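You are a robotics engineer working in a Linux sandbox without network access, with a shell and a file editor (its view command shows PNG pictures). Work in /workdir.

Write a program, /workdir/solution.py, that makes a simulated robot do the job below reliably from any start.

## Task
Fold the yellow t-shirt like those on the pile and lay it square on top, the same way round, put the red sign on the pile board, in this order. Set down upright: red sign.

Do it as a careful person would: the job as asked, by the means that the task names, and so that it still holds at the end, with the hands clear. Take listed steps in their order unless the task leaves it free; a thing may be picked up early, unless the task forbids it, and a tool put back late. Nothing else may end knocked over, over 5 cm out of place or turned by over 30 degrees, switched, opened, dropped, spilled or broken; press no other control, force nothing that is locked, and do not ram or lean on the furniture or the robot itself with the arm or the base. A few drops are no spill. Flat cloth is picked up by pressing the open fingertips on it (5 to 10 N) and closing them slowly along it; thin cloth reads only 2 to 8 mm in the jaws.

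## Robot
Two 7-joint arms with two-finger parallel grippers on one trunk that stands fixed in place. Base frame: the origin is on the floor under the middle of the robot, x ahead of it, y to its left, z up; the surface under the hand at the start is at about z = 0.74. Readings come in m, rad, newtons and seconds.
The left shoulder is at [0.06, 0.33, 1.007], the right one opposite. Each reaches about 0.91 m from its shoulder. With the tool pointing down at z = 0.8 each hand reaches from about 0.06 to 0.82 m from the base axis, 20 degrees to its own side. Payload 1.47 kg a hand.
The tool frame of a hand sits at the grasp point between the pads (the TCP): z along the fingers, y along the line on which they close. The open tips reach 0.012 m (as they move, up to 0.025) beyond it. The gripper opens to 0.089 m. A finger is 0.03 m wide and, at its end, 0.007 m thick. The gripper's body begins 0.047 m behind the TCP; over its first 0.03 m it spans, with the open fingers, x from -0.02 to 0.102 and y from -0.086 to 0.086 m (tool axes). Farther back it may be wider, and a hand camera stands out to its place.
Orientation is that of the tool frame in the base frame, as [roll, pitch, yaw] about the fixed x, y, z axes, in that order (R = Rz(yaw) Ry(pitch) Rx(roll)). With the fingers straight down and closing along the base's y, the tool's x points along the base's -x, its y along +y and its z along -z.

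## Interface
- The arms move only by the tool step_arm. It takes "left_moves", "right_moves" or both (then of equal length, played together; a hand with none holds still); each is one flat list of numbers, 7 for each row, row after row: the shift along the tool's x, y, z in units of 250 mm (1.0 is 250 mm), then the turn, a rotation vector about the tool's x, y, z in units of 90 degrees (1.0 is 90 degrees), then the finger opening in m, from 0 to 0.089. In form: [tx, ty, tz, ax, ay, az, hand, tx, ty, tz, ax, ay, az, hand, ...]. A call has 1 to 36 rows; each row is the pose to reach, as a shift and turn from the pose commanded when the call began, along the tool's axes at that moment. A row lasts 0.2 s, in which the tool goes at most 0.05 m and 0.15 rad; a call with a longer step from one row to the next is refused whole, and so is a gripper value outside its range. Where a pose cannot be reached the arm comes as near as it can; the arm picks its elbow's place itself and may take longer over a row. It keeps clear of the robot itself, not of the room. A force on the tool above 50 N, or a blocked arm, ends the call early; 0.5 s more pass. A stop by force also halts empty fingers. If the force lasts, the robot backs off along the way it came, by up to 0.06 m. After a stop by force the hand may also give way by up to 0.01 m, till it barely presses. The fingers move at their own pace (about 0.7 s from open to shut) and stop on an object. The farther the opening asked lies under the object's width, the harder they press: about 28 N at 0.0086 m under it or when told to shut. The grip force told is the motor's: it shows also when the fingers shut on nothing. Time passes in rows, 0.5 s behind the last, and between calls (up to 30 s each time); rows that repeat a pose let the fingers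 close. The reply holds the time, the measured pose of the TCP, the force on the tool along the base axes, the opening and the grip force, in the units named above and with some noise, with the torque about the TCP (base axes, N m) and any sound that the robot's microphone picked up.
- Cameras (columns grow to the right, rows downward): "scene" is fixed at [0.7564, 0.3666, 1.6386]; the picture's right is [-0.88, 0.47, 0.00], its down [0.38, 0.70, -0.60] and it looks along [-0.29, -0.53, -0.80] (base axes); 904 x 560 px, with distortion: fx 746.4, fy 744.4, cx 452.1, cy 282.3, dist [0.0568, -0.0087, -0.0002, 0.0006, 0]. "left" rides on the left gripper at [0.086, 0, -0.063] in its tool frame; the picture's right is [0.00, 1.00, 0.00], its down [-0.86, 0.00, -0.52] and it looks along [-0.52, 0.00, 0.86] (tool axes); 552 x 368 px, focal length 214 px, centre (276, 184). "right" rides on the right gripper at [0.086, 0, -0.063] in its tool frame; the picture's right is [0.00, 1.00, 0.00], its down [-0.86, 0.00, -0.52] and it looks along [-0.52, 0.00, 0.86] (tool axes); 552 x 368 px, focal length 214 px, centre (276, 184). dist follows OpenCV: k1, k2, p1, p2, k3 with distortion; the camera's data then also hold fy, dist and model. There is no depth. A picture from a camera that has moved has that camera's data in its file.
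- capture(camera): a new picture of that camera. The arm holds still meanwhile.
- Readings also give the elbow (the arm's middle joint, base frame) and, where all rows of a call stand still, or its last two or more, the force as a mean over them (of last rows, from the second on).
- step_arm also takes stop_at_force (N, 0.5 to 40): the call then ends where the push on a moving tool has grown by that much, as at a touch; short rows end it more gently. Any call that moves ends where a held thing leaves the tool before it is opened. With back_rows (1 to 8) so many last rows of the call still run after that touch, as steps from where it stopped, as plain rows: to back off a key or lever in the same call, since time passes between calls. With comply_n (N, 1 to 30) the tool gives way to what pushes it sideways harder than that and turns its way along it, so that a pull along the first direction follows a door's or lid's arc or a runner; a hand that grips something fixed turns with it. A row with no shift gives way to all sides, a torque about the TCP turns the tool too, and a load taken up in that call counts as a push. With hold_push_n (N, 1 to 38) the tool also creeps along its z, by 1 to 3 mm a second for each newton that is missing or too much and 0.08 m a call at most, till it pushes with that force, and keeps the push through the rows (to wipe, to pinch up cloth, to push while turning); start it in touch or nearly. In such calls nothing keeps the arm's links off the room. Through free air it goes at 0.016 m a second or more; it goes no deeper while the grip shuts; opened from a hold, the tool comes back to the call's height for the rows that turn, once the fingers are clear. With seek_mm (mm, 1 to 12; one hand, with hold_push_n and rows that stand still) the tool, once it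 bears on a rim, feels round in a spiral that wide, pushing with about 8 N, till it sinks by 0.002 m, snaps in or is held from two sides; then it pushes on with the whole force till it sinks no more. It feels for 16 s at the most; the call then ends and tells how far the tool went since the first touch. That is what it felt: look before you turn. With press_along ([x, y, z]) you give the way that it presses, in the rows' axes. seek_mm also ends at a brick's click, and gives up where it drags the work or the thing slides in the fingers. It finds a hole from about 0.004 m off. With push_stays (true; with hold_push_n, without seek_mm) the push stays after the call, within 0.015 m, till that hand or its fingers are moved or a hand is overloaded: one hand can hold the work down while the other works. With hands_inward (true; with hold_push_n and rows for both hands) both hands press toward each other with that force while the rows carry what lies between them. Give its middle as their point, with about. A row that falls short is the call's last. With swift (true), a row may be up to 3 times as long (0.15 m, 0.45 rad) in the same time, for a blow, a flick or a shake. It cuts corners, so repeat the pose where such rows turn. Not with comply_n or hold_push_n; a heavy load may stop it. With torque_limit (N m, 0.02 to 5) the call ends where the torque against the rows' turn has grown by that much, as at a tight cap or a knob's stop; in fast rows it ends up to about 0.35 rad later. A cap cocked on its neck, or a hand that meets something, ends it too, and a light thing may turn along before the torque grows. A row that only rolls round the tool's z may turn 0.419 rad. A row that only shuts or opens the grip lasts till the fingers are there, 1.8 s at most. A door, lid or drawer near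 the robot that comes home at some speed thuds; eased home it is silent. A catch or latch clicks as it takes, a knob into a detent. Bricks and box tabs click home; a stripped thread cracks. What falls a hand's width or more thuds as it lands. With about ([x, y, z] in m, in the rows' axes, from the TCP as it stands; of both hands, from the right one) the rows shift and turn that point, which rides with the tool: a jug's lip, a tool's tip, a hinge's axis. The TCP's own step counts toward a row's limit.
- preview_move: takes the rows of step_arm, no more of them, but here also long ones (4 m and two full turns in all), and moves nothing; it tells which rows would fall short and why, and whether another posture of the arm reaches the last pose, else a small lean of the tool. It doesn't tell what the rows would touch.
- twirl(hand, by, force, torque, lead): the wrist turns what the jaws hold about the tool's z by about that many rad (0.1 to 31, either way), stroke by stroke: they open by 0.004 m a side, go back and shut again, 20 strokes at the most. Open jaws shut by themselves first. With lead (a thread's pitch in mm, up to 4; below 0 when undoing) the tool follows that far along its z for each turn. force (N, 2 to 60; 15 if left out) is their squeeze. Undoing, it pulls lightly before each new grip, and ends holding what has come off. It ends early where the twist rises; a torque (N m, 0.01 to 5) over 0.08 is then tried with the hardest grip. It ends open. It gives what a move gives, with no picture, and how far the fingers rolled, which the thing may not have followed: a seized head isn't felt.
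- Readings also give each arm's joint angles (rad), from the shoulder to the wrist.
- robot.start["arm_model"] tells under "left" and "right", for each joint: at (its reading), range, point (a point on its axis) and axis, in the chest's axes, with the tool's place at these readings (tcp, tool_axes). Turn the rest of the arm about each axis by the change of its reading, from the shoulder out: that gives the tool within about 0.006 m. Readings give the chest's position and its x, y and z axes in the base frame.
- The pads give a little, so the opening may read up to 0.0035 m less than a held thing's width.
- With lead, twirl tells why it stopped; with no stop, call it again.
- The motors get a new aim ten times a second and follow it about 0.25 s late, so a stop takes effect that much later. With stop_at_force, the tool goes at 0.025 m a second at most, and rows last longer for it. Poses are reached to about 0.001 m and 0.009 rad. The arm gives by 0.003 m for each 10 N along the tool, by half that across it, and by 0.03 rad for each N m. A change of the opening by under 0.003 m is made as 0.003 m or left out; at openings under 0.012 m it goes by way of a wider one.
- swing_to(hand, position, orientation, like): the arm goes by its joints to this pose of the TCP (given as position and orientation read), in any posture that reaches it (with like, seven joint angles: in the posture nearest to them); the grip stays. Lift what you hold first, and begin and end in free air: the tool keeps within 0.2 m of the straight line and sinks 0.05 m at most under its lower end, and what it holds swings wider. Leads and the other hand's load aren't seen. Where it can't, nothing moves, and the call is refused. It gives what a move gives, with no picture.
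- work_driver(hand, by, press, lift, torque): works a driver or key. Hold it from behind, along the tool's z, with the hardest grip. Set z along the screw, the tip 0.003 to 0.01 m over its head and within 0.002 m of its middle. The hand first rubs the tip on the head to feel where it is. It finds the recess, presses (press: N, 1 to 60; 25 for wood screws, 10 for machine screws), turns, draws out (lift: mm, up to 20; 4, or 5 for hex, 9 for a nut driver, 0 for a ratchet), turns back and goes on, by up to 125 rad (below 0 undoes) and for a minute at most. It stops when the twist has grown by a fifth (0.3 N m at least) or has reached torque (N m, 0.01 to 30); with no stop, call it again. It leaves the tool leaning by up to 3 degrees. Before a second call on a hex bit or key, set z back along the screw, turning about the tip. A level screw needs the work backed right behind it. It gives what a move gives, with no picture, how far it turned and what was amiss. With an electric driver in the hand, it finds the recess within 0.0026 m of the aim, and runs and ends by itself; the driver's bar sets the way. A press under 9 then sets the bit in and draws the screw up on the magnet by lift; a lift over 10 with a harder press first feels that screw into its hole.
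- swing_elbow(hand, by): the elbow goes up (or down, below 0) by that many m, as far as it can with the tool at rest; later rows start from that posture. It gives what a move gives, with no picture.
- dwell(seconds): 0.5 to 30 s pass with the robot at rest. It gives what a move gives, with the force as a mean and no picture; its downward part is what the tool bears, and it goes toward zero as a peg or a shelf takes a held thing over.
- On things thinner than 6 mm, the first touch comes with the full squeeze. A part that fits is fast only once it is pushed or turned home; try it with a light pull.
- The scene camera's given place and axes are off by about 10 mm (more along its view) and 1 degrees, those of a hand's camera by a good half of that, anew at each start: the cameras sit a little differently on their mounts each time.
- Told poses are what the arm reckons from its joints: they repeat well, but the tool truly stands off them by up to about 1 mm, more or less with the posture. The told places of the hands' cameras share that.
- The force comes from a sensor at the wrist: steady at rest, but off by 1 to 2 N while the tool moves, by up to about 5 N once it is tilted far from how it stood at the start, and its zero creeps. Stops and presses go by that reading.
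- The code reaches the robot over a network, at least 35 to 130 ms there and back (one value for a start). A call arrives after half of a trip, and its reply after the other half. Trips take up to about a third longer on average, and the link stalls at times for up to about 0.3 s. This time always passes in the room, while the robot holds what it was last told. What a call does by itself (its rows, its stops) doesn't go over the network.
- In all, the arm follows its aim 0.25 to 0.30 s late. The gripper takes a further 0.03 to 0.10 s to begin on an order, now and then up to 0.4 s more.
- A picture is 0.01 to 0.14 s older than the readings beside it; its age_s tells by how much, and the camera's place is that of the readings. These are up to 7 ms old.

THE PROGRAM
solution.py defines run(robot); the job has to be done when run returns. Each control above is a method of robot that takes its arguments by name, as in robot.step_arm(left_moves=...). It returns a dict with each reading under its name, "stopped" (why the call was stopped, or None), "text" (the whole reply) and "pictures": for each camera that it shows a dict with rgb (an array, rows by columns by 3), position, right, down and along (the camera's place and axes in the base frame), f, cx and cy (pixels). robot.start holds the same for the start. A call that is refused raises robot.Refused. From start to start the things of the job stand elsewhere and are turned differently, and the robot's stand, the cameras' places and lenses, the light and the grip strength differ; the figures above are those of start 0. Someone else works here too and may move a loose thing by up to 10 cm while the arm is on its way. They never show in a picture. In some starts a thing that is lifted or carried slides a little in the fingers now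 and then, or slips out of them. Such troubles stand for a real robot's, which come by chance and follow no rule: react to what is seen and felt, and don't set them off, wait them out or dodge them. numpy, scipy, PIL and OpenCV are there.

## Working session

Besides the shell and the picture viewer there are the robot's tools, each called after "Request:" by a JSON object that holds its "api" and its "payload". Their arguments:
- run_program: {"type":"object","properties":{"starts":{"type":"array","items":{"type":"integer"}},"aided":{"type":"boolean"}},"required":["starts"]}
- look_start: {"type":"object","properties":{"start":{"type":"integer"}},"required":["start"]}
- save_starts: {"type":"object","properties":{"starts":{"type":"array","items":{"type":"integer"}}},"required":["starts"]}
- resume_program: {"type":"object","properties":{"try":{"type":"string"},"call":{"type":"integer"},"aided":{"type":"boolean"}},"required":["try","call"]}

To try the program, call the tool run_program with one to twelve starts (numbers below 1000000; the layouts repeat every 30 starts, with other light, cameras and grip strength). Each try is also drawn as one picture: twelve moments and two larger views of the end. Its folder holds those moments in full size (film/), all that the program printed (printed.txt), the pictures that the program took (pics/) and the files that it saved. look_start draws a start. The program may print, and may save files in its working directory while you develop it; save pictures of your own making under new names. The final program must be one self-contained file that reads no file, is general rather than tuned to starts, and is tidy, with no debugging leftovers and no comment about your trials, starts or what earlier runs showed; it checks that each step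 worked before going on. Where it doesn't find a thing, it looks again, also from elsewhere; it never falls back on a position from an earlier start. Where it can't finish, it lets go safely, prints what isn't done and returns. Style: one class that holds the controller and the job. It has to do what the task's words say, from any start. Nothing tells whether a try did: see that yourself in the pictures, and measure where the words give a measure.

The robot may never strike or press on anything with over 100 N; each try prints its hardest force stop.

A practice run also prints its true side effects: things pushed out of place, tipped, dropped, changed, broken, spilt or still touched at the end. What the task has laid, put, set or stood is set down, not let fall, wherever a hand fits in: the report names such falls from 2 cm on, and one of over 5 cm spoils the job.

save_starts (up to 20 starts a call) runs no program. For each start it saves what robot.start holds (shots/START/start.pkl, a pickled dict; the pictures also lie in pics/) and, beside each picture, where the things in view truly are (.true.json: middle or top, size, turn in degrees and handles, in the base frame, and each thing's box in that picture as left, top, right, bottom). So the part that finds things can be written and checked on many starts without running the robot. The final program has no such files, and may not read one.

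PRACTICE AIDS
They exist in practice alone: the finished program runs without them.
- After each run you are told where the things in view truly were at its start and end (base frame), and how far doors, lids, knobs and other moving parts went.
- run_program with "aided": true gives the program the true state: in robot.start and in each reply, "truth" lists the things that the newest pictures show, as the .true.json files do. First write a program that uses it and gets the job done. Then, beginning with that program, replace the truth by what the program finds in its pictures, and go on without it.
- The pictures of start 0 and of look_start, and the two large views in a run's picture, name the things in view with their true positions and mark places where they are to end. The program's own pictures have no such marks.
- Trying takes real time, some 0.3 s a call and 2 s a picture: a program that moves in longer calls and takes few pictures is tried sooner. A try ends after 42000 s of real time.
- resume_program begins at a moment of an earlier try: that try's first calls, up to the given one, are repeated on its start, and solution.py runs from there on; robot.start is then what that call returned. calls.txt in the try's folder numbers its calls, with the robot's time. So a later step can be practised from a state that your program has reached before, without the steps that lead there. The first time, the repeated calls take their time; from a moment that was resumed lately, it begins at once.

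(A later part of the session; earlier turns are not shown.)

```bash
            view = self.colours([self.snap(hand) for hand in HANDS], TABLE + height)
            shirt = self.find_shirt(view)
            if shirt is not None:
                self.map_room(view)
                return shirt, self.area(shirt & view["green"]) > 0.0006
        raise RuntimeError("the shirt isn't in sight")

    # ---- The sign ----

    def see_sign(self):
        """The sign's middle, long axis and size in a new picture of the right hand, or None."""
        red = self.colours([self.snap(RIGHT)], TABLE + 0.022)["red"]
        blobs = self.blobs(self.closed(red) & (np.abs(X - self.edge - 0.27) < 0.29), 0.0006)
        return self.rectangle(blobs[0]) if blobs else None

    def search_sign(self):
        self.move({RIGHT: self.aim(z=max(self.pose[RIGHT][2], 0.93)), LEFT: self.rest(LEFT)})
        self.unwind()
        for x, y in ((0.12, -0.36), (0.12, -0.58), (0.12, -0.1), (0.32, -0.4), (0.3, -0.05)):
            self.move({RIGHT: self.looking(RIGHT, (self.edge + x, y), 1.0, 15)})
            sign = self.see_sign()
            if sign is not None:
                return sign
        raise RuntimeError("the sign isn't in sight")

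    def sign_top(self, picture, middle, axis):
        """Where the fallen sign's top points. Its label is a word, a gap and a figure."""
        along, aside = self.local(middle, axis)
        band = np.abs(aside) < 0.007
        red, green, _ = self.top_view(picture, TABLE + 0.022)[0][band].T + 1.0
        pale = np.array([(green / red)[np.abs(along[band] - place) < 0.002].mean()
                         for place in np.linspace(-0.025, 0.025, 51)])
        label = np.flatnonzero(pale >= (pale.min() + pale.max()) / 2)
        inside = np.linspace(label[0], label[-1], 41)[6:-6].astype(int)
        return self.across(axis if pale[inside].argmin() > len(inside) / 2 else -axis)

    def grip_sign(self):
        """Go down over the sign, shut the jaws, and tell whether they hold it."""
        if self.move({RIGHT: self.aim(z=TABLE + 0.014)}, stop_at_force=6):
            self.move({RIGHT: self.aim(grip=0), "rows": 2})
            if self.reading["right_width"] > 0.015:
                return True
        self.move({RIGHT: self.aim(grip=WIDE)}, {RIGHT: self.aim(z=TABLE + 0.13)})
        return False

    def set_sign_down(self, opening):
        """Lower the sign till it touches, let go, and lift the hand off."""
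        if self.holds(RIGHT):
            self.move({RIGHT: self.aim(z=TABLE + 0.009)}, stop_at_force=4)
        self.move({RIGHT: self.aim(grip=opening), "rows": 2},
                  {RIGHT: self.aim(z=TABLE + 0.1), "pace": 0.025},
                  {RIGHT: self.aim(z=TABLE + 0.15, lean=(0, 0), grip=WIDE)})

    def erect_sign(self, middle, axis):
        """Take the fallen sign by its ends, the camera over its top, and tip it onto its foot."""
        top = self.sign_top(self.snap(RIGHT), middle, axis)
        yaw = np.clip((205 - np.degrees(np.arctan2(top[1], top[0]))) % 360 - 25, 0, 305)
        self.move({RIGHT: self.aim(middle, TABLE + 0.1, yaw, grip=WIDE)},
                  {RIGHT: self.aim(z=TABLE + 0.05)})
        if self.grip_sign():
            spot = self.edge + 0.06, min(middle[1], -0.35)
            self.move({RIGHT: self.aim(z=TABLE + 0.044)},
                      {RIGHT: self.aim(spot, yaw=90), "pace": 0.015},
                      {RIGHT: self.aim(z=TABLE + 0.05, lean=self.toe(RIGHT, 68))})
            self.set_sign_down(WIDE)

    def take_sign(self):
        """Grip the upright sign across its faces, wherever it is when the hand gets there."""
        sign = None
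        for _ in range(12):
            middle, axis, _ = sign or self.search_sign()
            yaw = self.yaw_for(RIGHT, self.across(axis), 100)
            hover = self.aim(middle, TABLE + 0.07, yaw, (0, 0), 0.07)
            self.move({RIGHT: self.raised(hover, 0.06)}, {RIGHT: hover})
            sign = self.see_sign()
            if not sign or np.linalg.norm(sign[0] - middle) > 0.006 or abs(sign[1] @ axis) < 0.99:
                continue
            if sign[2][1] > SIGN_THICK:
                self.erect_sign(*sign[:2])
            elif self.grip_sign():
                return
            sign = None
        raise RuntimeError("the sign couldn't be picked up")

    def move_sign(self, spot, axis):
        """Carry the sign low over the table to a spot, and tell whether it stands upright there."""
        self.take_sign()
        yaw = self.yaw_for(RIGHT, self.across(axis), 100)
        way = [(self.edge + 0.06, self.pose[RIGHT][1]), (self.edge + 0.06, spot[1]), spot]
        self.move({RIGHT: self.aim(z=TABLE + 0.042)},
                  *({RIGHT: self.aim(xy, yaw=yaw), "pace": 0.015} for xy in way))
        held = self.holds(RIGHT)
        self.set_sign_down(0.045)
        sign = self.see_sign()
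        return held and sign and np.linalg.norm(sign[0] - spot) < 0.015 and sign[2][1] < SIGN_THICK

    def park_sign(self):
        """Get the sign out of the way of the sleeves, if there is a free spot for it."""
        free = (self.distance(self.blocked) > 0.07) & (Y < self.lane - 0.44)
        spots = GRID[free & (np.abs(X - self.edge - 0.08) < 0.025)]
        if not len(spots):
            return
        spot = spots[np.linalg.norm(spots - [self.edge + 0.07, self.lane - 0.5], axis=1).argmin()]
        for _ in range(6):
            if self.move_sign(spot, np.array([0, 1])):
                return
        raise RuntimeError("the sign couldn't be stood aside")

    def board_spot(self):
        """The roomiest spot on the bare part of the board."""
        along, aside = self.local(*self.pile[:2])
        bare = (np.abs(aside) < 0.05) & (along < 0) & ~self.on_pile(0)
        for view in self.pile_views(TABLE + 0.009):
            wood = view["seen"] & ~view["green"] & ~view["red"] & self.on_pile(0.13)
            off_pile = self.distance(view["yellow"]) - 0.02
            for board in self.blobs(wood, 0.04)[:1]:
                room = bare * np.minimum(self.distance(~board), off_pile)
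                best = (room - 0.1 * np.abs(aside)).argmax()
                if room.flat[best] > 0.015:
                    return GRID.reshape(-1, 2)[best]
        raise RuntimeError("no room for the sign shows on the board")

    def place_sign(self):
        for _ in range(6):
            if self.move_sign(self.board_spot(), self.across(self.pile[1])):
                return
        raise RuntimeError("the sign doesn't stand on the board")

    # ---- Handling cloth ----

    def pinch_pose(self, hand, point, wanted, tilt, facing):
        """Fingertips on the table at a point, and their closing direction.

        As the reach demands, the hand is tilted about its closing line, and then turned.
        """
        for turn in (0, 15, -15, 30, -30, 45, -45, 60, -60):
            closing = self.turned(wanted, turn)
            ahead = self.across(closing)
            ahead *= np.sign(ahead @ (point - SHOULDER[hand][:2]))
            for degrees in range(tilt, 50, 4):
                sine = np.sin(np.radians(degrees))
                pose = self.aim(point + 0.02 * sine * ahead, TABLE + 0.015 * sine,
                                self.yaw_for(hand, closing, facing), degrees * ahead, 0)
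                if self.reaches(hand, pose + [*(0.02 * closing), 0.03, 0, 0, 0, 0]):
                    return pose, closing
        raise RuntimeError("the cloth lies out of reach")

    def pinch(self, spots, opening=0.04, sweep=True, tilt=0, facing=130, height=0.003):
        """Pinch up cloth that lies so high, and tell whether every hand has a firm hold.

        spots maps hands to a point and the closing direction. With sweep, one finger stays on the
        point and the other comes in from that direction, so that an edge is taken without a pull
        at the rest.
        """
        shut, start = {}, {}
        for hand, (point, closing) in spots.items():
            shut[hand], closing = self.pinch_pose(hand, point, closing, tilt, facing)
            middle = point + sweep * closing * opening / 2
            tips = middle + closing * opening / 2, middle - closing * opening / 2
            if TABLE + height < PILE_TOP and min(map(self.room_at, tips)) <= 0:
                raise RuntimeError("there is no room for the fingers")
            start[hand] = shut[hand] + [*(middle - point), height + 0.002, 0, 0, 0, opening]

        def above(lift):
            return {hand: self.raised(start[hand], lift) for hand in spots}

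        self.unwind()
        idle = {hand: self.rest(hand) for hand in HANDS if not (hand in spots or self.holds(hand))}
        for hand, pose in idle.items():
            pose[1] = SIDE[hand] * max(SIDE[hand] * pose[1], SIDE[hand] * middle[1] + 0.32)
        if not self.move(idle | above(0.12), above(0.06)):
            raise RuntimeError("the hand was stopped on its way down")
        self.move(start, stop_at_force=8)
        if any(self.pose[hand][2] > start[hand][2] + 0.018 for hand in spots):
            self.move(above(0.12))
            return False
        closed = {hand: self.aim(shut[hand][:2], grip=0) for hand in spots}
        self.move({hand: self.aim() for hand in spots} | {"rows": 3}, closed | {"rows": 5}, closed,
                  hold_push_n=float(7 / np.cos(np.radians(tilt))))
        if min(self.reading[hand + "_width"] for hand in spots) > FIRM_PINCH:
            return True
        self.let_go({hand: np.zeros(2) for hand in spots})
        return False

    def let_go(self, strokes):
        """Open the hands, stroke the pinched edge down flat, and lift them off."""
        ends = {hand: self.pose[hand][:2] + stroke for hand, stroke in strokes.items()}
        self.move({hand: self.aim(grip=0.022) for hand in ends},
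                  {hand: self.aim(end, grip=0.03) for hand, end in ends.items()} | {"pace": 0.02},
                  {hand: self.aim(z=self.pose[hand][2] + 0.12) for hand in ends})

    def abreast(self, x, z, span, ahead, aside=0):
        """Poses that hold a line square across the lane."""
        return {hand: self.aim((x, self.lane + aside + SIDE[hand] * span / 2), z, 90,
                               self.toe(hand, 25, ahead)) for hand in HANDS}

    def stretch(self, x, z, span, most, force):
        """Lift what both hands hold, and draw them apart until it is taut; give their distance."""
        self.carry({hand: self.aim(z=max(self.pose[hand][2], TABLE + 0.1)) for hand in HANDS},
                   self.abreast(x, z, span, 20))
        if abs(self.reading["left_ft_force"][1] - self.reading["right_ft_force"][1]) < force:
            self.move(self.abreast(x, z, most, 20) | {"pace": 0.01}, stop_at_force=force)
        if not all(map(self.holds, HANDS)):
            raise RuntimeError("the shirt slipped")
        return self.pose[LEFT][1] - self.pose[RIGHT][1]

    def lay_down(self, span, drop, end, aside=0):
        """Lay what hangs between the hands onto the table, drawing it toward the robot."""
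        far = min(end + drop + 0.08, self.edge + 0.46)
        self.carry(self.abreast(far, TABLE + drop + 0.06, span, 45, aside) | {"pace": 0.03},
                   self.abreast(far, TABLE + drop + 0.05, span, 45, aside) | {"rows": 2},
                   self.abreast(end + 0.065, TABLE + 0.07, span, 5, aside) | {"pace": 0.04},
                   self.abreast(end, TABLE + 0.02, span, 0, aside) | {"pace": 0.03})
        self.let_go({hand: np.array([-0.04, 0]) for hand in HANDS})
        self.laid_at = end

    def put_down(self):
        """Leave the shirt lying in the lane, with both hands open above it."""
        loaded = [hand for hand in HANDS if self.holds(hand)][:1]
        for hand in HANDS:
            if hand not in loaded:
                self.move({hand: self.aim(grip=max(self.pose[hand][6], 0.03))},
                          {hand: self.aim(z=max(self.pose[hand][2], 0.92))},
                          {hand: self.rest(hand)})
        self.unwind()
        for hand in loaded:
            self.move({hand: self.aim(z=max(self.pose[hand][2], 1.05))},
                      {hand: self.aim((self.edge + 0.34, self.lane), 1.2, 90, (30, 0))},
                      {hand: self.aim((self.edge + 0.16, self.lane), TABLE + 0.05, lean=(0, 0))})
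            self.let_go({hand: np.zeros(2)})
            self.move({hand: self.rest(hand)})

    def pinch_corner(self, hand, shirt, direction):
        """Pinch the shirt's farthest point in a direction."""
        free = (self.room > 0.02) & (X > self.edge + 0.03)
        points = GRID[shirt & free & (np.linalg.norm(GRID - SHOULDER[hand][:2], axis=2) < 0.845)]
        if not len(points):
            raise RuntimeError("the shirt doesn't lie free on the table")
        reach = points @ direction
        end = points[reach > reach.max() - 0.003].mean(axis=0)
        outward = self.unit(end - points[np.linalg.norm(points - end, axis=1) < 0.04].mean(axis=0))
        ahead = self.unit(outward + 2 * self.unit(end - SHOULDER[hand][:2]))
        return self.pinch({hand: (end - 0.016 * outward, self.across(ahead))}, 0.045, sweep=False)

    def take_lowest(self, holder, height):
        """Let the shirt hang from one hand, lay out its tail, and pinch the tip with the other."""
        hand = RIGHT if holder == LEFT else LEFT
        hanging = self.aim((self.edge + 0.36, self.lane), 1.28, 110, self.toe(holder, 10, 55))
        trailing = self.aim((self.edge / 2 + 0.16, self.lane + SIDE[holder] * 0.11), TABLE + height,
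                            lean=self.toe(holder, 20))
        self.carry({holder: self.aim(z=self.pose[holder][2] + 0.09), hand: self.rest(hand)},
                   {holder: hanging}, {holder: trailing})
        for x in (0.25, 0.28, 0.31):
            viewpoint = self.edge + x, self.lane + SIDE[hand] * 0.15
            self.move({hand: self.looking(hand, viewpoint, 1.0, 20)})
            shirt = self.find_shirt(self.colours([self.snap(hand)], TABLE + 0.004), 0.002)
            if shirt is not None and self.pinch_corner(hand, shirt, [0.95, SIDE[hand] * 0.3]):
                return
        raise RuntimeError("the shirt's lowest corner couldn't be pinched")

    # ---- Spreading ----

    def shirt_outline(self, half, place):
        """An outline laid with its collar at (x, y) and its length at an angle."""
        points = np.array(half + [(down, -out) for down, out in half[::-1]])
        axis = np.array([np.cos(place[2]), np.sin(place[2])])
        return place[:2] + points @ np.array([axis, self.across(axis)])

    @staticmethod
    def fit(mismatch, guess):
        """The place near a guess at which an outline matches best, and the mismatch left there."""
        simplex = np.vstack([guess, guess + np.diag([0.015, 0.015, 0.08])])
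        result = minimize(mismatch, guess, method="Nelder-Mead",
                          options={"initial_simplex": simplex, "xatol": 5e-4, "fatol": 1e-3})
        return result.x, result.fun

    def fit_diagonal(self, shirt, line):
        """Match the shirt as it lies when it was held by a cuff and the opposite hem corner."""
        beyond = (X > line + 0.08) & (self.room > 0.01)

        def mismatch(place):
            model = self.polygon(self.shirt_outline(OUTLINE, place))
            return self.area((model ^ shirt) & beyond) / max(self.area(shirt & beyond), 0.01)

        fits = []
        for side, ahead in itertools.product((1, -1), (-0.03, 0, 0.03)):
            cuff, hem = np.array(CUFF) * [1, side], np.array(HEM) * [1, -side]
            angle = -side * np.pi / 2 - np.arctan2(*(cuff - hem)[::-1])
            middle = self.turned((cuff + hem) / 2, np.degrees(angle))
            guess = np.array([line + ahead - middle[0], Y[shirt].mean() - middle[1], angle])
            place, flaw = self.fit(mismatch, guess)
            fits.append((place, flaw + (abs(place[2] - angle) > 0.4)))
        return min(fits, key=lambda found: found[1])

    def fit_flat(self, shirt):
        """Match the shirt as it lies flat with its collar near, whatever its sleeves do."""
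        def mismatch(place):
            missing = self.polygon(self.shirt_outline(TRUNK, place)) & ~shirt
            extra = shirt & ~self.polygon(self.shirt_outline(OUTLINE, place))
            return self.area(missing | extra) / self.area(shirt)

        return self.fit(mismatch, np.array([X[shirt].max() - HEM[0], Y[shirt].mean(), 0]))

    def edge_near(self, shirt, point, outward):
        """Where the shirt really ends on the line through a point."""
        along, aside = self.local(point, outward)
        strip = shirt & (np.abs(aside) < 0.006) & (np.abs(along) < 0.04)
        if not strip.any() or along[strip].max() > 0.035:
            raise RuntimeError("the shirt's edge isn't where it should be")
        return point + outward * along[strip].max()

    def take_diagonal(self, shirt, face_up, turn):
        """Get hold of two opposite corners, stretch the shirt between them, and lay it down.

        The shirt ends face down if the left hand has the wearer's right side. With a turn
        (in degrees), the first corner is sought in another direction.
        """
        points = GRID[shirt] - GRID[shirt].mean(axis=0)
        heaped = self.area(shirt) < 0.075
        farthest = self.unit(points[np.linalg.norm(points, axis=1).argmax()])
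        direction = farthest if heaped else np.array([0.7, -0.7 if face_up else 0.7])
        if not self.pinch_corner(LEFT, shirt, self.turned(direction, turn)):
            raise RuntimeError("a corner of the shirt couldn't be pinched")
        self.take_lowest(LEFT, 0.09 if heaped else 0.22)
        if heaped:
            self.let_go({LEFT: np.zeros(2)})
            self.take_lowest(RIGHT, 0.22)
        self.lay_diagonal()

    def lay_diagonal(self, aside=0):
        """Stretch the shirt between the corners that the hands hold, and lay it down."""
        span = np.linalg.norm(self.pose[LEFT][:3] - self.pose[RIGHT][:3])
        span = self.stretch(self.edge + 0.25, 1.12, span, 0.58, 2.5) - 0.01
        at_hands = np.abs(np.abs(Y - self.lane - aside) - span / 2) < 0.01
        free = X[at_hands & (self.room < 0)].min(initial=1) - 0.02 - self.edge
        end = self.edge + np.clip(free, 0.05, 0.08 if span > 0.49 else 0.12)
        self.lay_down(span, 0.28, end, aside)

    @staticmethod
    def top_edge(out):
        """How far below the collar the top edge runs, so far out from the middle."""
        return np.interp(out, (SEAM[1], CUFF[1]), (SEAM[0], CUFF[0]))

    def shoulder_spots(self, shirt, place, out, depth):
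        """For each hand a point in the top edge, so far out and so deep, and the way out there."""
        top = np.array([self.top_edge(out), out])
        off_top = top + self.across(self.unit(np.subtract(SEAM, NECK)))
        points = self.shirt_outline([top, off_top], place)
        ends = [(points[0], points[1] - points[0]), (points[3], points[2] - points[3])]
        ends.sort(key=lambda end: -end[0][1])
        return {hand: (self.edge_near(shirt, point, outward) - depth * outward, outward)
                for hand, (point, outward) in zip(HANDS, ends)}

    def shift_diagonal(self, shirt, place):
        """If a shoulder lies too near to something, lay the shirt farther aside; tell if it did."""
        tips = [tip for tip, _ in self.shoulder_spots(shirt, place, 0.145, -0.017).values()]
        if min(map(self.room_at, tips)) > 0:
            return False
        away = np.sign(self.lane - min(tips, key=self.room_at)[1])
        for shift in away * np.arange(0.03, 0.125, 0.01):
            if all(self.room_at(tip + [0, shift]) > 0.015 for tip in tips):
                break
        if not all(self.pinch_corner(hand, shirt, [-0.4, SIDE[hand]]) for hand in HANDS):
            raise RuntimeError("a corner of the shirt couldn't be pinched")
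        middle = (self.pose[LEFT][1] + self.pose[RIGHT][1]) / 2
        self.lay_diagonal(np.clip(middle + shift - self.lane, -0.12, 0.12))
        return True

    def lay_by_shoulders(self, shirt, place, out, depth):
        """Take the shirt by its top edge and lay it flat, collar near; tell if the pinch held."""
        if not self.pinch(self.shoulder_spots(shirt, place, out, depth), depth + 0.015, facing=100):
            return False
        span = np.linalg.norm(self.pose[LEFT][:2] - self.pose[RIGHT][:2])
        span = self.stretch(self.edge + 0.3, 1.2, span, span + 0.03, 2.5)
        self.lay_down(span, HEM[0] - self.top_edge(out), self.edge + self.top_edge(out) + depth)
        return True

    def shoulders_flat(self, shirt, place):
        top = self.polygon(self.shirt_outline(OUTLINE[:4] + [ARMPIT], place))
        return self.distance(shirt)[top].max() < 0.018

    def spread(self):
        """Bring the shirt to lie flat and face down; give its collar's place and its long axis."""
        lays, misses, gripped = 0, 0, True
        while self.reading["time_s"] < LAST_SPREAD:
            shirt, face_up = self.look()
            flat, flaw = self.fit_flat(shirt)
            if flaw < 0.022 + 0.01 * lays and not face_up and self.shoulders_flat(shirt, flat):
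                return flat[:2], np.array([np.cos(flat[2]), np.sin(flat[2])])
            diagonal, diagonal_flaw = self.fit_diagonal(shirt, max(self.laid_at, self.edge))
            lays += 1
            try:
                if diagonal_flaw < min(0.1, flaw) and lays <= 3 and not misses:
                    if not self.shift_diagonal(shirt, diagonal):
                        depth = 0.02 if gripped else 0.026
                        gripped = self.lay_by_shoulders(shirt, diagonal, 0.145, depth)
                        lays = 1 if gripped else lays
                elif flaw < 0.14 and not face_up and lays <= 4 and not misses:
                    out, depth = (0.18, 0.016) if gripped else (0.165, 0.024)
                    gripped = self.lay_by_shoulders(shirt, flat, out, depth)
                else:
                    lays = 0
                    self.take_diagonal(shirt, face_up, 80 * max(misses - 1, 0))
                misses = 0
            except self.troubles:
                misses += 1
                self.put_down()
        raise RuntimeError("the shirt couldn't be spread")

    # ---- Folding ----

    def fold_over(self, goals, height, stroke, toe):
        """Carry what the hands pinch over to their goals in a low arc, and lay it down."""
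        steps, strokes = [{} for _ in range(6)], {}
        for hand, goal in goals.items():
            start, way = self.pose[hand], goal - self.pose[hand][:2]
            strokes[hand] = stroke * self.unit(way)
            for step, angle in zip(steps, np.linspace(0, np.pi, 7)[1:]):
                share = (1 - np.cos(angle)) / 2
                rise = share * height + 0.3 * np.linalg.norm(way) * np.sin(angle)
                lean = start[4:6] + share * (self.toe(hand, toe) - start[4:6] if toe else 0)
                step[hand] = self.aim(start[:2] + share * way, start[2] + rise, lean=lean)
        self.carry(*steps)
        self.let_go(strokes)

    def fold_side(self, hand, collar, axis):
        """Fold in one side: first the hem corner, then the sleeve, then what still sticks out."""
        outward = SIDE[hand] * self.across(axis)
        down, out = self.local(collar, axis)
        out = SIDE[hand] * out

        def tip(mask):
            score = np.where(mask & (self.room > 0.008), out, -1)
            level = down[score > score.max() - 0.003].mean()
            return np.array([np.clip(level, 0.03, HEM[0] - 0.02), score.max()])

        shirt, _ = self.look()
        parts = [(np.abs(down - HEM[0] + 0.03) < 0.008, CREASE_AT_HEM[hand]),
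                 ((down > CUFF[0] - 0.015) & (down < 0.25), CREASE_AT_SLEEVE)]
        todo = [(part, crease, tip(shirt & part)) for part, crease in parts]
        misses = 0
        for _ in range(7):
            part, crease, unfolded = todo[0] if todo else (True, CREASE_AT_SLEEVE, tip(shirt))
            if not todo and unfolded[1] < crease + 0.025:
                return
            end = collar + tip(shirt & part) @ [axis, outward]
            inset = 0.024 + 0.008 * misses
            while inset < 0.09 and self.room_at(end + (0.043 - inset) * outward) <= 0:
                inset += 0.005
            misses += 1
            if self.pinch({hand: (end - inset * outward, outward)}, height=0.005):
                goal = collar + unfolded[0] * axis + (2 * crease - unfolded[1] + inset) * outward
                self.fold_over({hand: goal}, 0.014, 0.025, 0)
                todo, misses = todo[1:], 0
            shirt, _ = self.look()
        raise RuntimeError("a side of the shirt doesn't stay folded")

    def fold_half(self, collar, axis):
        """Fold the hem up to the shoulders."""
        down, out = self.local(collar, axis)
        for inset in (0.025, 0.032, 0.04):
            shirt, _ = self.look()
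            end = out[shirt & (np.abs(down - down[shirt].max() + 0.035) < 0.008)]
            half = max(np.ptp(end) / 2 - inset - 0.003, 0.044)
            spots, goals = {}, {}
            for hand in HANDS:
                outward = SIDE[hand] * self.across(axis)
                aside = (end.min() + end.max()) / 2 + SIDE[hand] * half
                hem = down[shirt & (np.abs(out - aside) < 0.01)].max(initial=0.3)
                point = collar + (hem - inset) * axis + aside * self.across(axis)
                spots[hand] = point, self.unit(axis + outward)
                landing = HEM_SHORT + inset + max(HEM[0] - hem, 0)
                goals[hand] = collar + landing * axis + half * outward
            if self.pinch(spots, tilt=40, facing=170, height=0.006):
                self.fold_over(goals, 0.02, 0, 32)
                return
        raise RuntimeError("the hem couldn't be pinched")

    # ---- Stacking ----

    def is_neat(self, shirt, axis):
        """Whether the folded shirt has the size of the pile and about fills its rectangle."""
        size = np.array([np.ptp(place[shirt]) for place in self.local(ORIGIN, axis)])
        misfit = np.abs(size - self.pile[2] - [0.003, 0.009]).max()
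        return misfit < 0.025 and self.area(shirt) > 0.84 * size.prod()

    def take_by_crease(self, collar, axis, strict):
        """Pinch the folded shirt at its crease, and give the length of its front."""
        down, out = self.local(collar, axis)
        for _ in range(3):
            shirt, _ = self.look(0.012)
            if strict and not self.is_neat(shirt, axis):
                raise RuntimeError("the shirt isn't folded neatly")
            middle = np.mean(np.percentile(out[shirt], [5, 95]))
            spots = {}
            for hand in HANDS:
                aside = middle + SIDE[hand] * 0.062
                crease = down[shirt & (np.abs(out - aside) < 0.01)].max(initial=0)
                spots[hand] = collar + (crease - 0.03) * axis + aside * self.across(axis), axis
            if self.pinch(spots, 0.05, tilt=8, facing=270, height=0.012):
                length = down[shirt & (np.abs(out - middle) < 0.01)].max() + 0.012
                return np.clip(length, 0.21, 0.25)
        raise RuntimeError("the folded shirt couldn't be pinched")

    def stack(self, axis, length):
        """Lift the folded shirt by its crease and lay it onto the pile, which turns it face up."""
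        middle, ahead, _ = self.pile
        far, near, high = length / 2 + 0.018, 0.034 - length / 2, PILE_TOP + length - 0.03

        def over(along, z, lean, skew=0):
            places = {LEFT: [along, 0.062], RIGHT: [along + skew, skew / 3 - 0.062]}
            return {hand: self.aim(middle + np.dot(place, [ahead, self.across(ahead)]), z,
                                   self.yaw_for(hand, ahead, 270),
                                   lean * ahead - SIDE[hand] * 8 * self.across(ahead))
                    for hand, place in places.items()}

        # Where the left hand falls short of the far edge, the right one holds back with it.
        for short in np.arange(0, 0.1, 0.003):
            pose = over(far - short, high + 0.025, 60)[LEFT]
            if np.array_equal(self.within_reach(LEFT, pose)[:2], pose[:2]):
                break
        skew, lower = min(short, 0.03), min(short, 0.06) / 3
        lifted = {hand: self.aim(self.pose[hand][:2] - 0.06 * axis, TABLE + 0.14) for hand in HANDS}
        self.carry(lifted, {hand: self.aim(z=high + 0.05) for hand in HANDS},
                   over(0, high + 0.05, 30), over(far - short, high + 0.035, 60, skew),
                   over(far - short, high + 0.025 - lower, 60, skew) | {"rows": 2},
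                   over(near + 0.04, PILE_TOP + 0.05, 15) | {"pace": 0.03},
                   over(near, PILE_TOP + 0.02, 10) | {"pace": 0.02})
        self.let_go({hand: -0.04 * ahead for hand in HANDS})

    def offset_on_pile(self):
        """How far the shirt reaches past the pile's edges, or its print lies from the one below."""
        self.move({LEFT: self.rest(LEFT)})
        mask, chest = self.pile_top(PILE_TOP + 0.008)
        middle, axis, size = self.pile
        past = [np.abs(place[mask]).max() for place in self.local(middle, axis)] - size / 2
        shift = chest - self.chest
        return max(past.max(), 0.6 * abs(shift @ axis), abs(shift @ self.across(axis)))

    def unstack(self):
        """Take the shirt off the pile again, and tell whether it came."""
        middle, axis, _ = self.pile
        for aside in (0, 0.05, -0.05):
            spot = middle - 0.05 * axis + aside * self.across(axis)
            if self.pinch({RIGHT: (spot, self.across(axis))}, 0.06, sweep=False, height=0.075):
                self.put_down()
                return True
        return False

    # ---- The job ----

    def fold_and_stack(self, attempts=5):
        """Get the shirt onto the pile, starting over after a bad result; tell if it lies neatly."""
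        carried = False  # whether the shirt may have come down on the pile
        for attempt in range(attempts):
            try:
                collar, axis = self.spread()
                carried = False
                for hand in HANDS:
                    self.fold_side(hand, collar, axis)
                self.fold_half(collar, axis)
                self.measure_pile()
                last = attempt == attempts - 1 or self.reading["time_s"] > LAST_REFOLD
                length = self.take_by_crease(collar, axis, strict=not last)
                carried = True
                self.stack(axis, length)
                neat = self.offset_on_pile() < 0.019 + 0.001 * attempt
                if neat or last or not self.unstack():
                    return neat
                print("Starting over: the shirt doesn't lie square on the pile")
            except self.troubles as trouble:
                print("Starting over:", trouble)
                dropped = carried and not any(map(self.holds, HANDS))
                self.put_down()
                if self.reading["time_s"] > LAST_SPREAD:
                    break
                if dropped:
                    self.unstack()
        raise RuntimeError("the shirt couldn't be folded")

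    def give_up(self):
        """Lower whatever is still held, let go, and lift the hands clear."""
        for hand in HANDS:
            try:
                if self.holds(hand):
                    self.move({hand: self.aim(z=TABLE + 0.012)}, stop_at_force=4)
                self.move({hand: self.aim(grip=0.06), "rows": 3},
                          {hand: self.aim(z=max(self.pose[hand][2], 0.98))})
            except self.troubles as trouble:
                print(f"The {hand} hand couldn't be drawn back:", trouble)

    def do_job(self):
        undone = ["the shirt isn't folded neatly on the pile", "the sign isn't on the board"]
        try:
            self.survey()
            self.park_sign()
            if self.fold_and_stack():
                undone.pop(0)
            self.place_sign()
            undone.pop()
            self.move({hand: self.rest(hand) for hand in HANDS})
        except Exception as trouble:
            print("Stopped:", trouble)
            self.give_up()
        print("Not done: " + "; ".join(undone) if undone else "Done.")


def run(robot):
    ShirtFolder(robot).do_job()
E
awk 'length>100 {print FILENAME":"NR": "length}' final.py; wc -l final.py; python -m pyflakes final.py 2>&1 | head; python -m py_compile final.py && echo compiled; cat mock.py off.py | head -90
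```

```text
1099 final.py
python3.13: No module named pyflakes
compiled
"""Dry run of solution.py against a stand-in robot: catches Python errors and over-long rows."""
import sys,pickle,json,numpy as np,runpy
from scipy.spatial.transform import Rotation as Rot
class Refused(Exception): pass
class Mock:
    Refused=Refused
    def __init__(s,n):
        s.start=pickle.load(open(f'/workdir/shots/{n}/start.pkl','rb'))
        s.start['truth']=[t for c in ('scene','left','right') for t in json.load(open(f'/workdir/shots/{n}/pics/000_{c}.true.json'))['things']]
        s.r=dict(s.start); s.t=0
    def reply(s):
        s.r['time_s']=s.t; s.r['text']=''; return dict(s.r)
    def capture(s,camera): return s.reply()
    def dwell(s,seconds): s.t+=seconds; return s.reply()
    def swing_to(s,hand,position,orientation,like=None):
        s.r[hand+'_joint angles']=like; s.r[hand+'_position']=position; s.r[hand+'_orientation']=orientation; return s.reply()
    def step_arm(s,left_moves=None,right_moves=None,**kw):
        for h,m in (('left',left_moves),('right',right_moves)):
            if m is None: continue
            m=np.array(m).reshape(-1,7); assert len(m)<=36
            P=np.vstack([np.zeros(3),m[:,:3]*.25]); Q=Rot.from_rotvec(np.vstack([np.zeros(3),m[:,3:6]*np.pi/2]))
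            k=3 if kw.get('swift') else 1
            d=np.linalg.norm(np.diff(P,axis=0),axis=1); rv=(Q[:-1].inv()*Q[1:]).as_rotvec(); a=np.linalg.norm(rv,axis=1)
            roll=(np.linalg.norm(rv[:,:2],axis=1)<0.01)&(d<0.001)
            assert d.max()<=0.05*k and (a<=np.where(roll,0.419,0.15*k)).all(),(d,a)
            assert m[:,6].min()>=0 and m[:,6].max()<=0.089
            R=Rot.from_euler('xyz',s.r[h+'_orientation'])
            s.r[h+'_position']=(s.r[h+'_position']+R.apply(P[-1])).round(4).tolist(); s.r[h+'_orientation']=(R*Q[-1]).as_euler('xyz').tolist(); s.r[h+'_width']=m[-1,6]
            n=len(m)
        s.t+=0.2*n+0.5
        return s.reply()
if __name__=='__main__':
    for n in map(int,sys.argv[1:]):
        m=Mock(n); runpy.run_path('/workdir/solution.py')['run'](m); print(n,'ok',round(m.t))
import pickle,glob,json,runpy,numpy as np,cv2,time
from tools import loadpic,tile
from truth import things,corners
ns={}
exec(''.join(open(f).read() for f in sorted(glob.glob('/workdir/src/*.py'))),ns)
globals().update({k:v for k,v in ns.items() if not k.startswith('__')})
class R0:
    Refused=ValueError
    start=pickle.load(open('/workdir/shots/0/start.pkl','rb'))
def pics(d):
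    return [dict(loadpic(f),hand=f.split('_')[-1][:-4],n=int(f.split('/')[-1][:3])) for f in sorted(glob.glob(d+'/pics/*.png')) if '/000_' not in f and 'scene' not in f]
def disp(im,xr=(0.1,1.0),yr=(-0.8,0.7),k=1):
    a=[int(round((v-o)/CELL)) for v,o in zip(xr+yr,(ORIGIN[0],)*2+(ORIGIN[1],)*2)]
    im=im[a[2]:a[3],a[0]:a[1]].swapaxes(0,1)[::-1,::-1]
    if im.dtype==bool: im=np.uint8(im)*255
    im=np.dstack([im]*3) if im.ndim==2 else im[:,:,::-1]
    return cv2.resize(np.ascontiguousarray(im),None,fx=k,fy=k,interpolation=cv2.INTER_AREA if k<1 else cv2.INTER_CUBIC)
```

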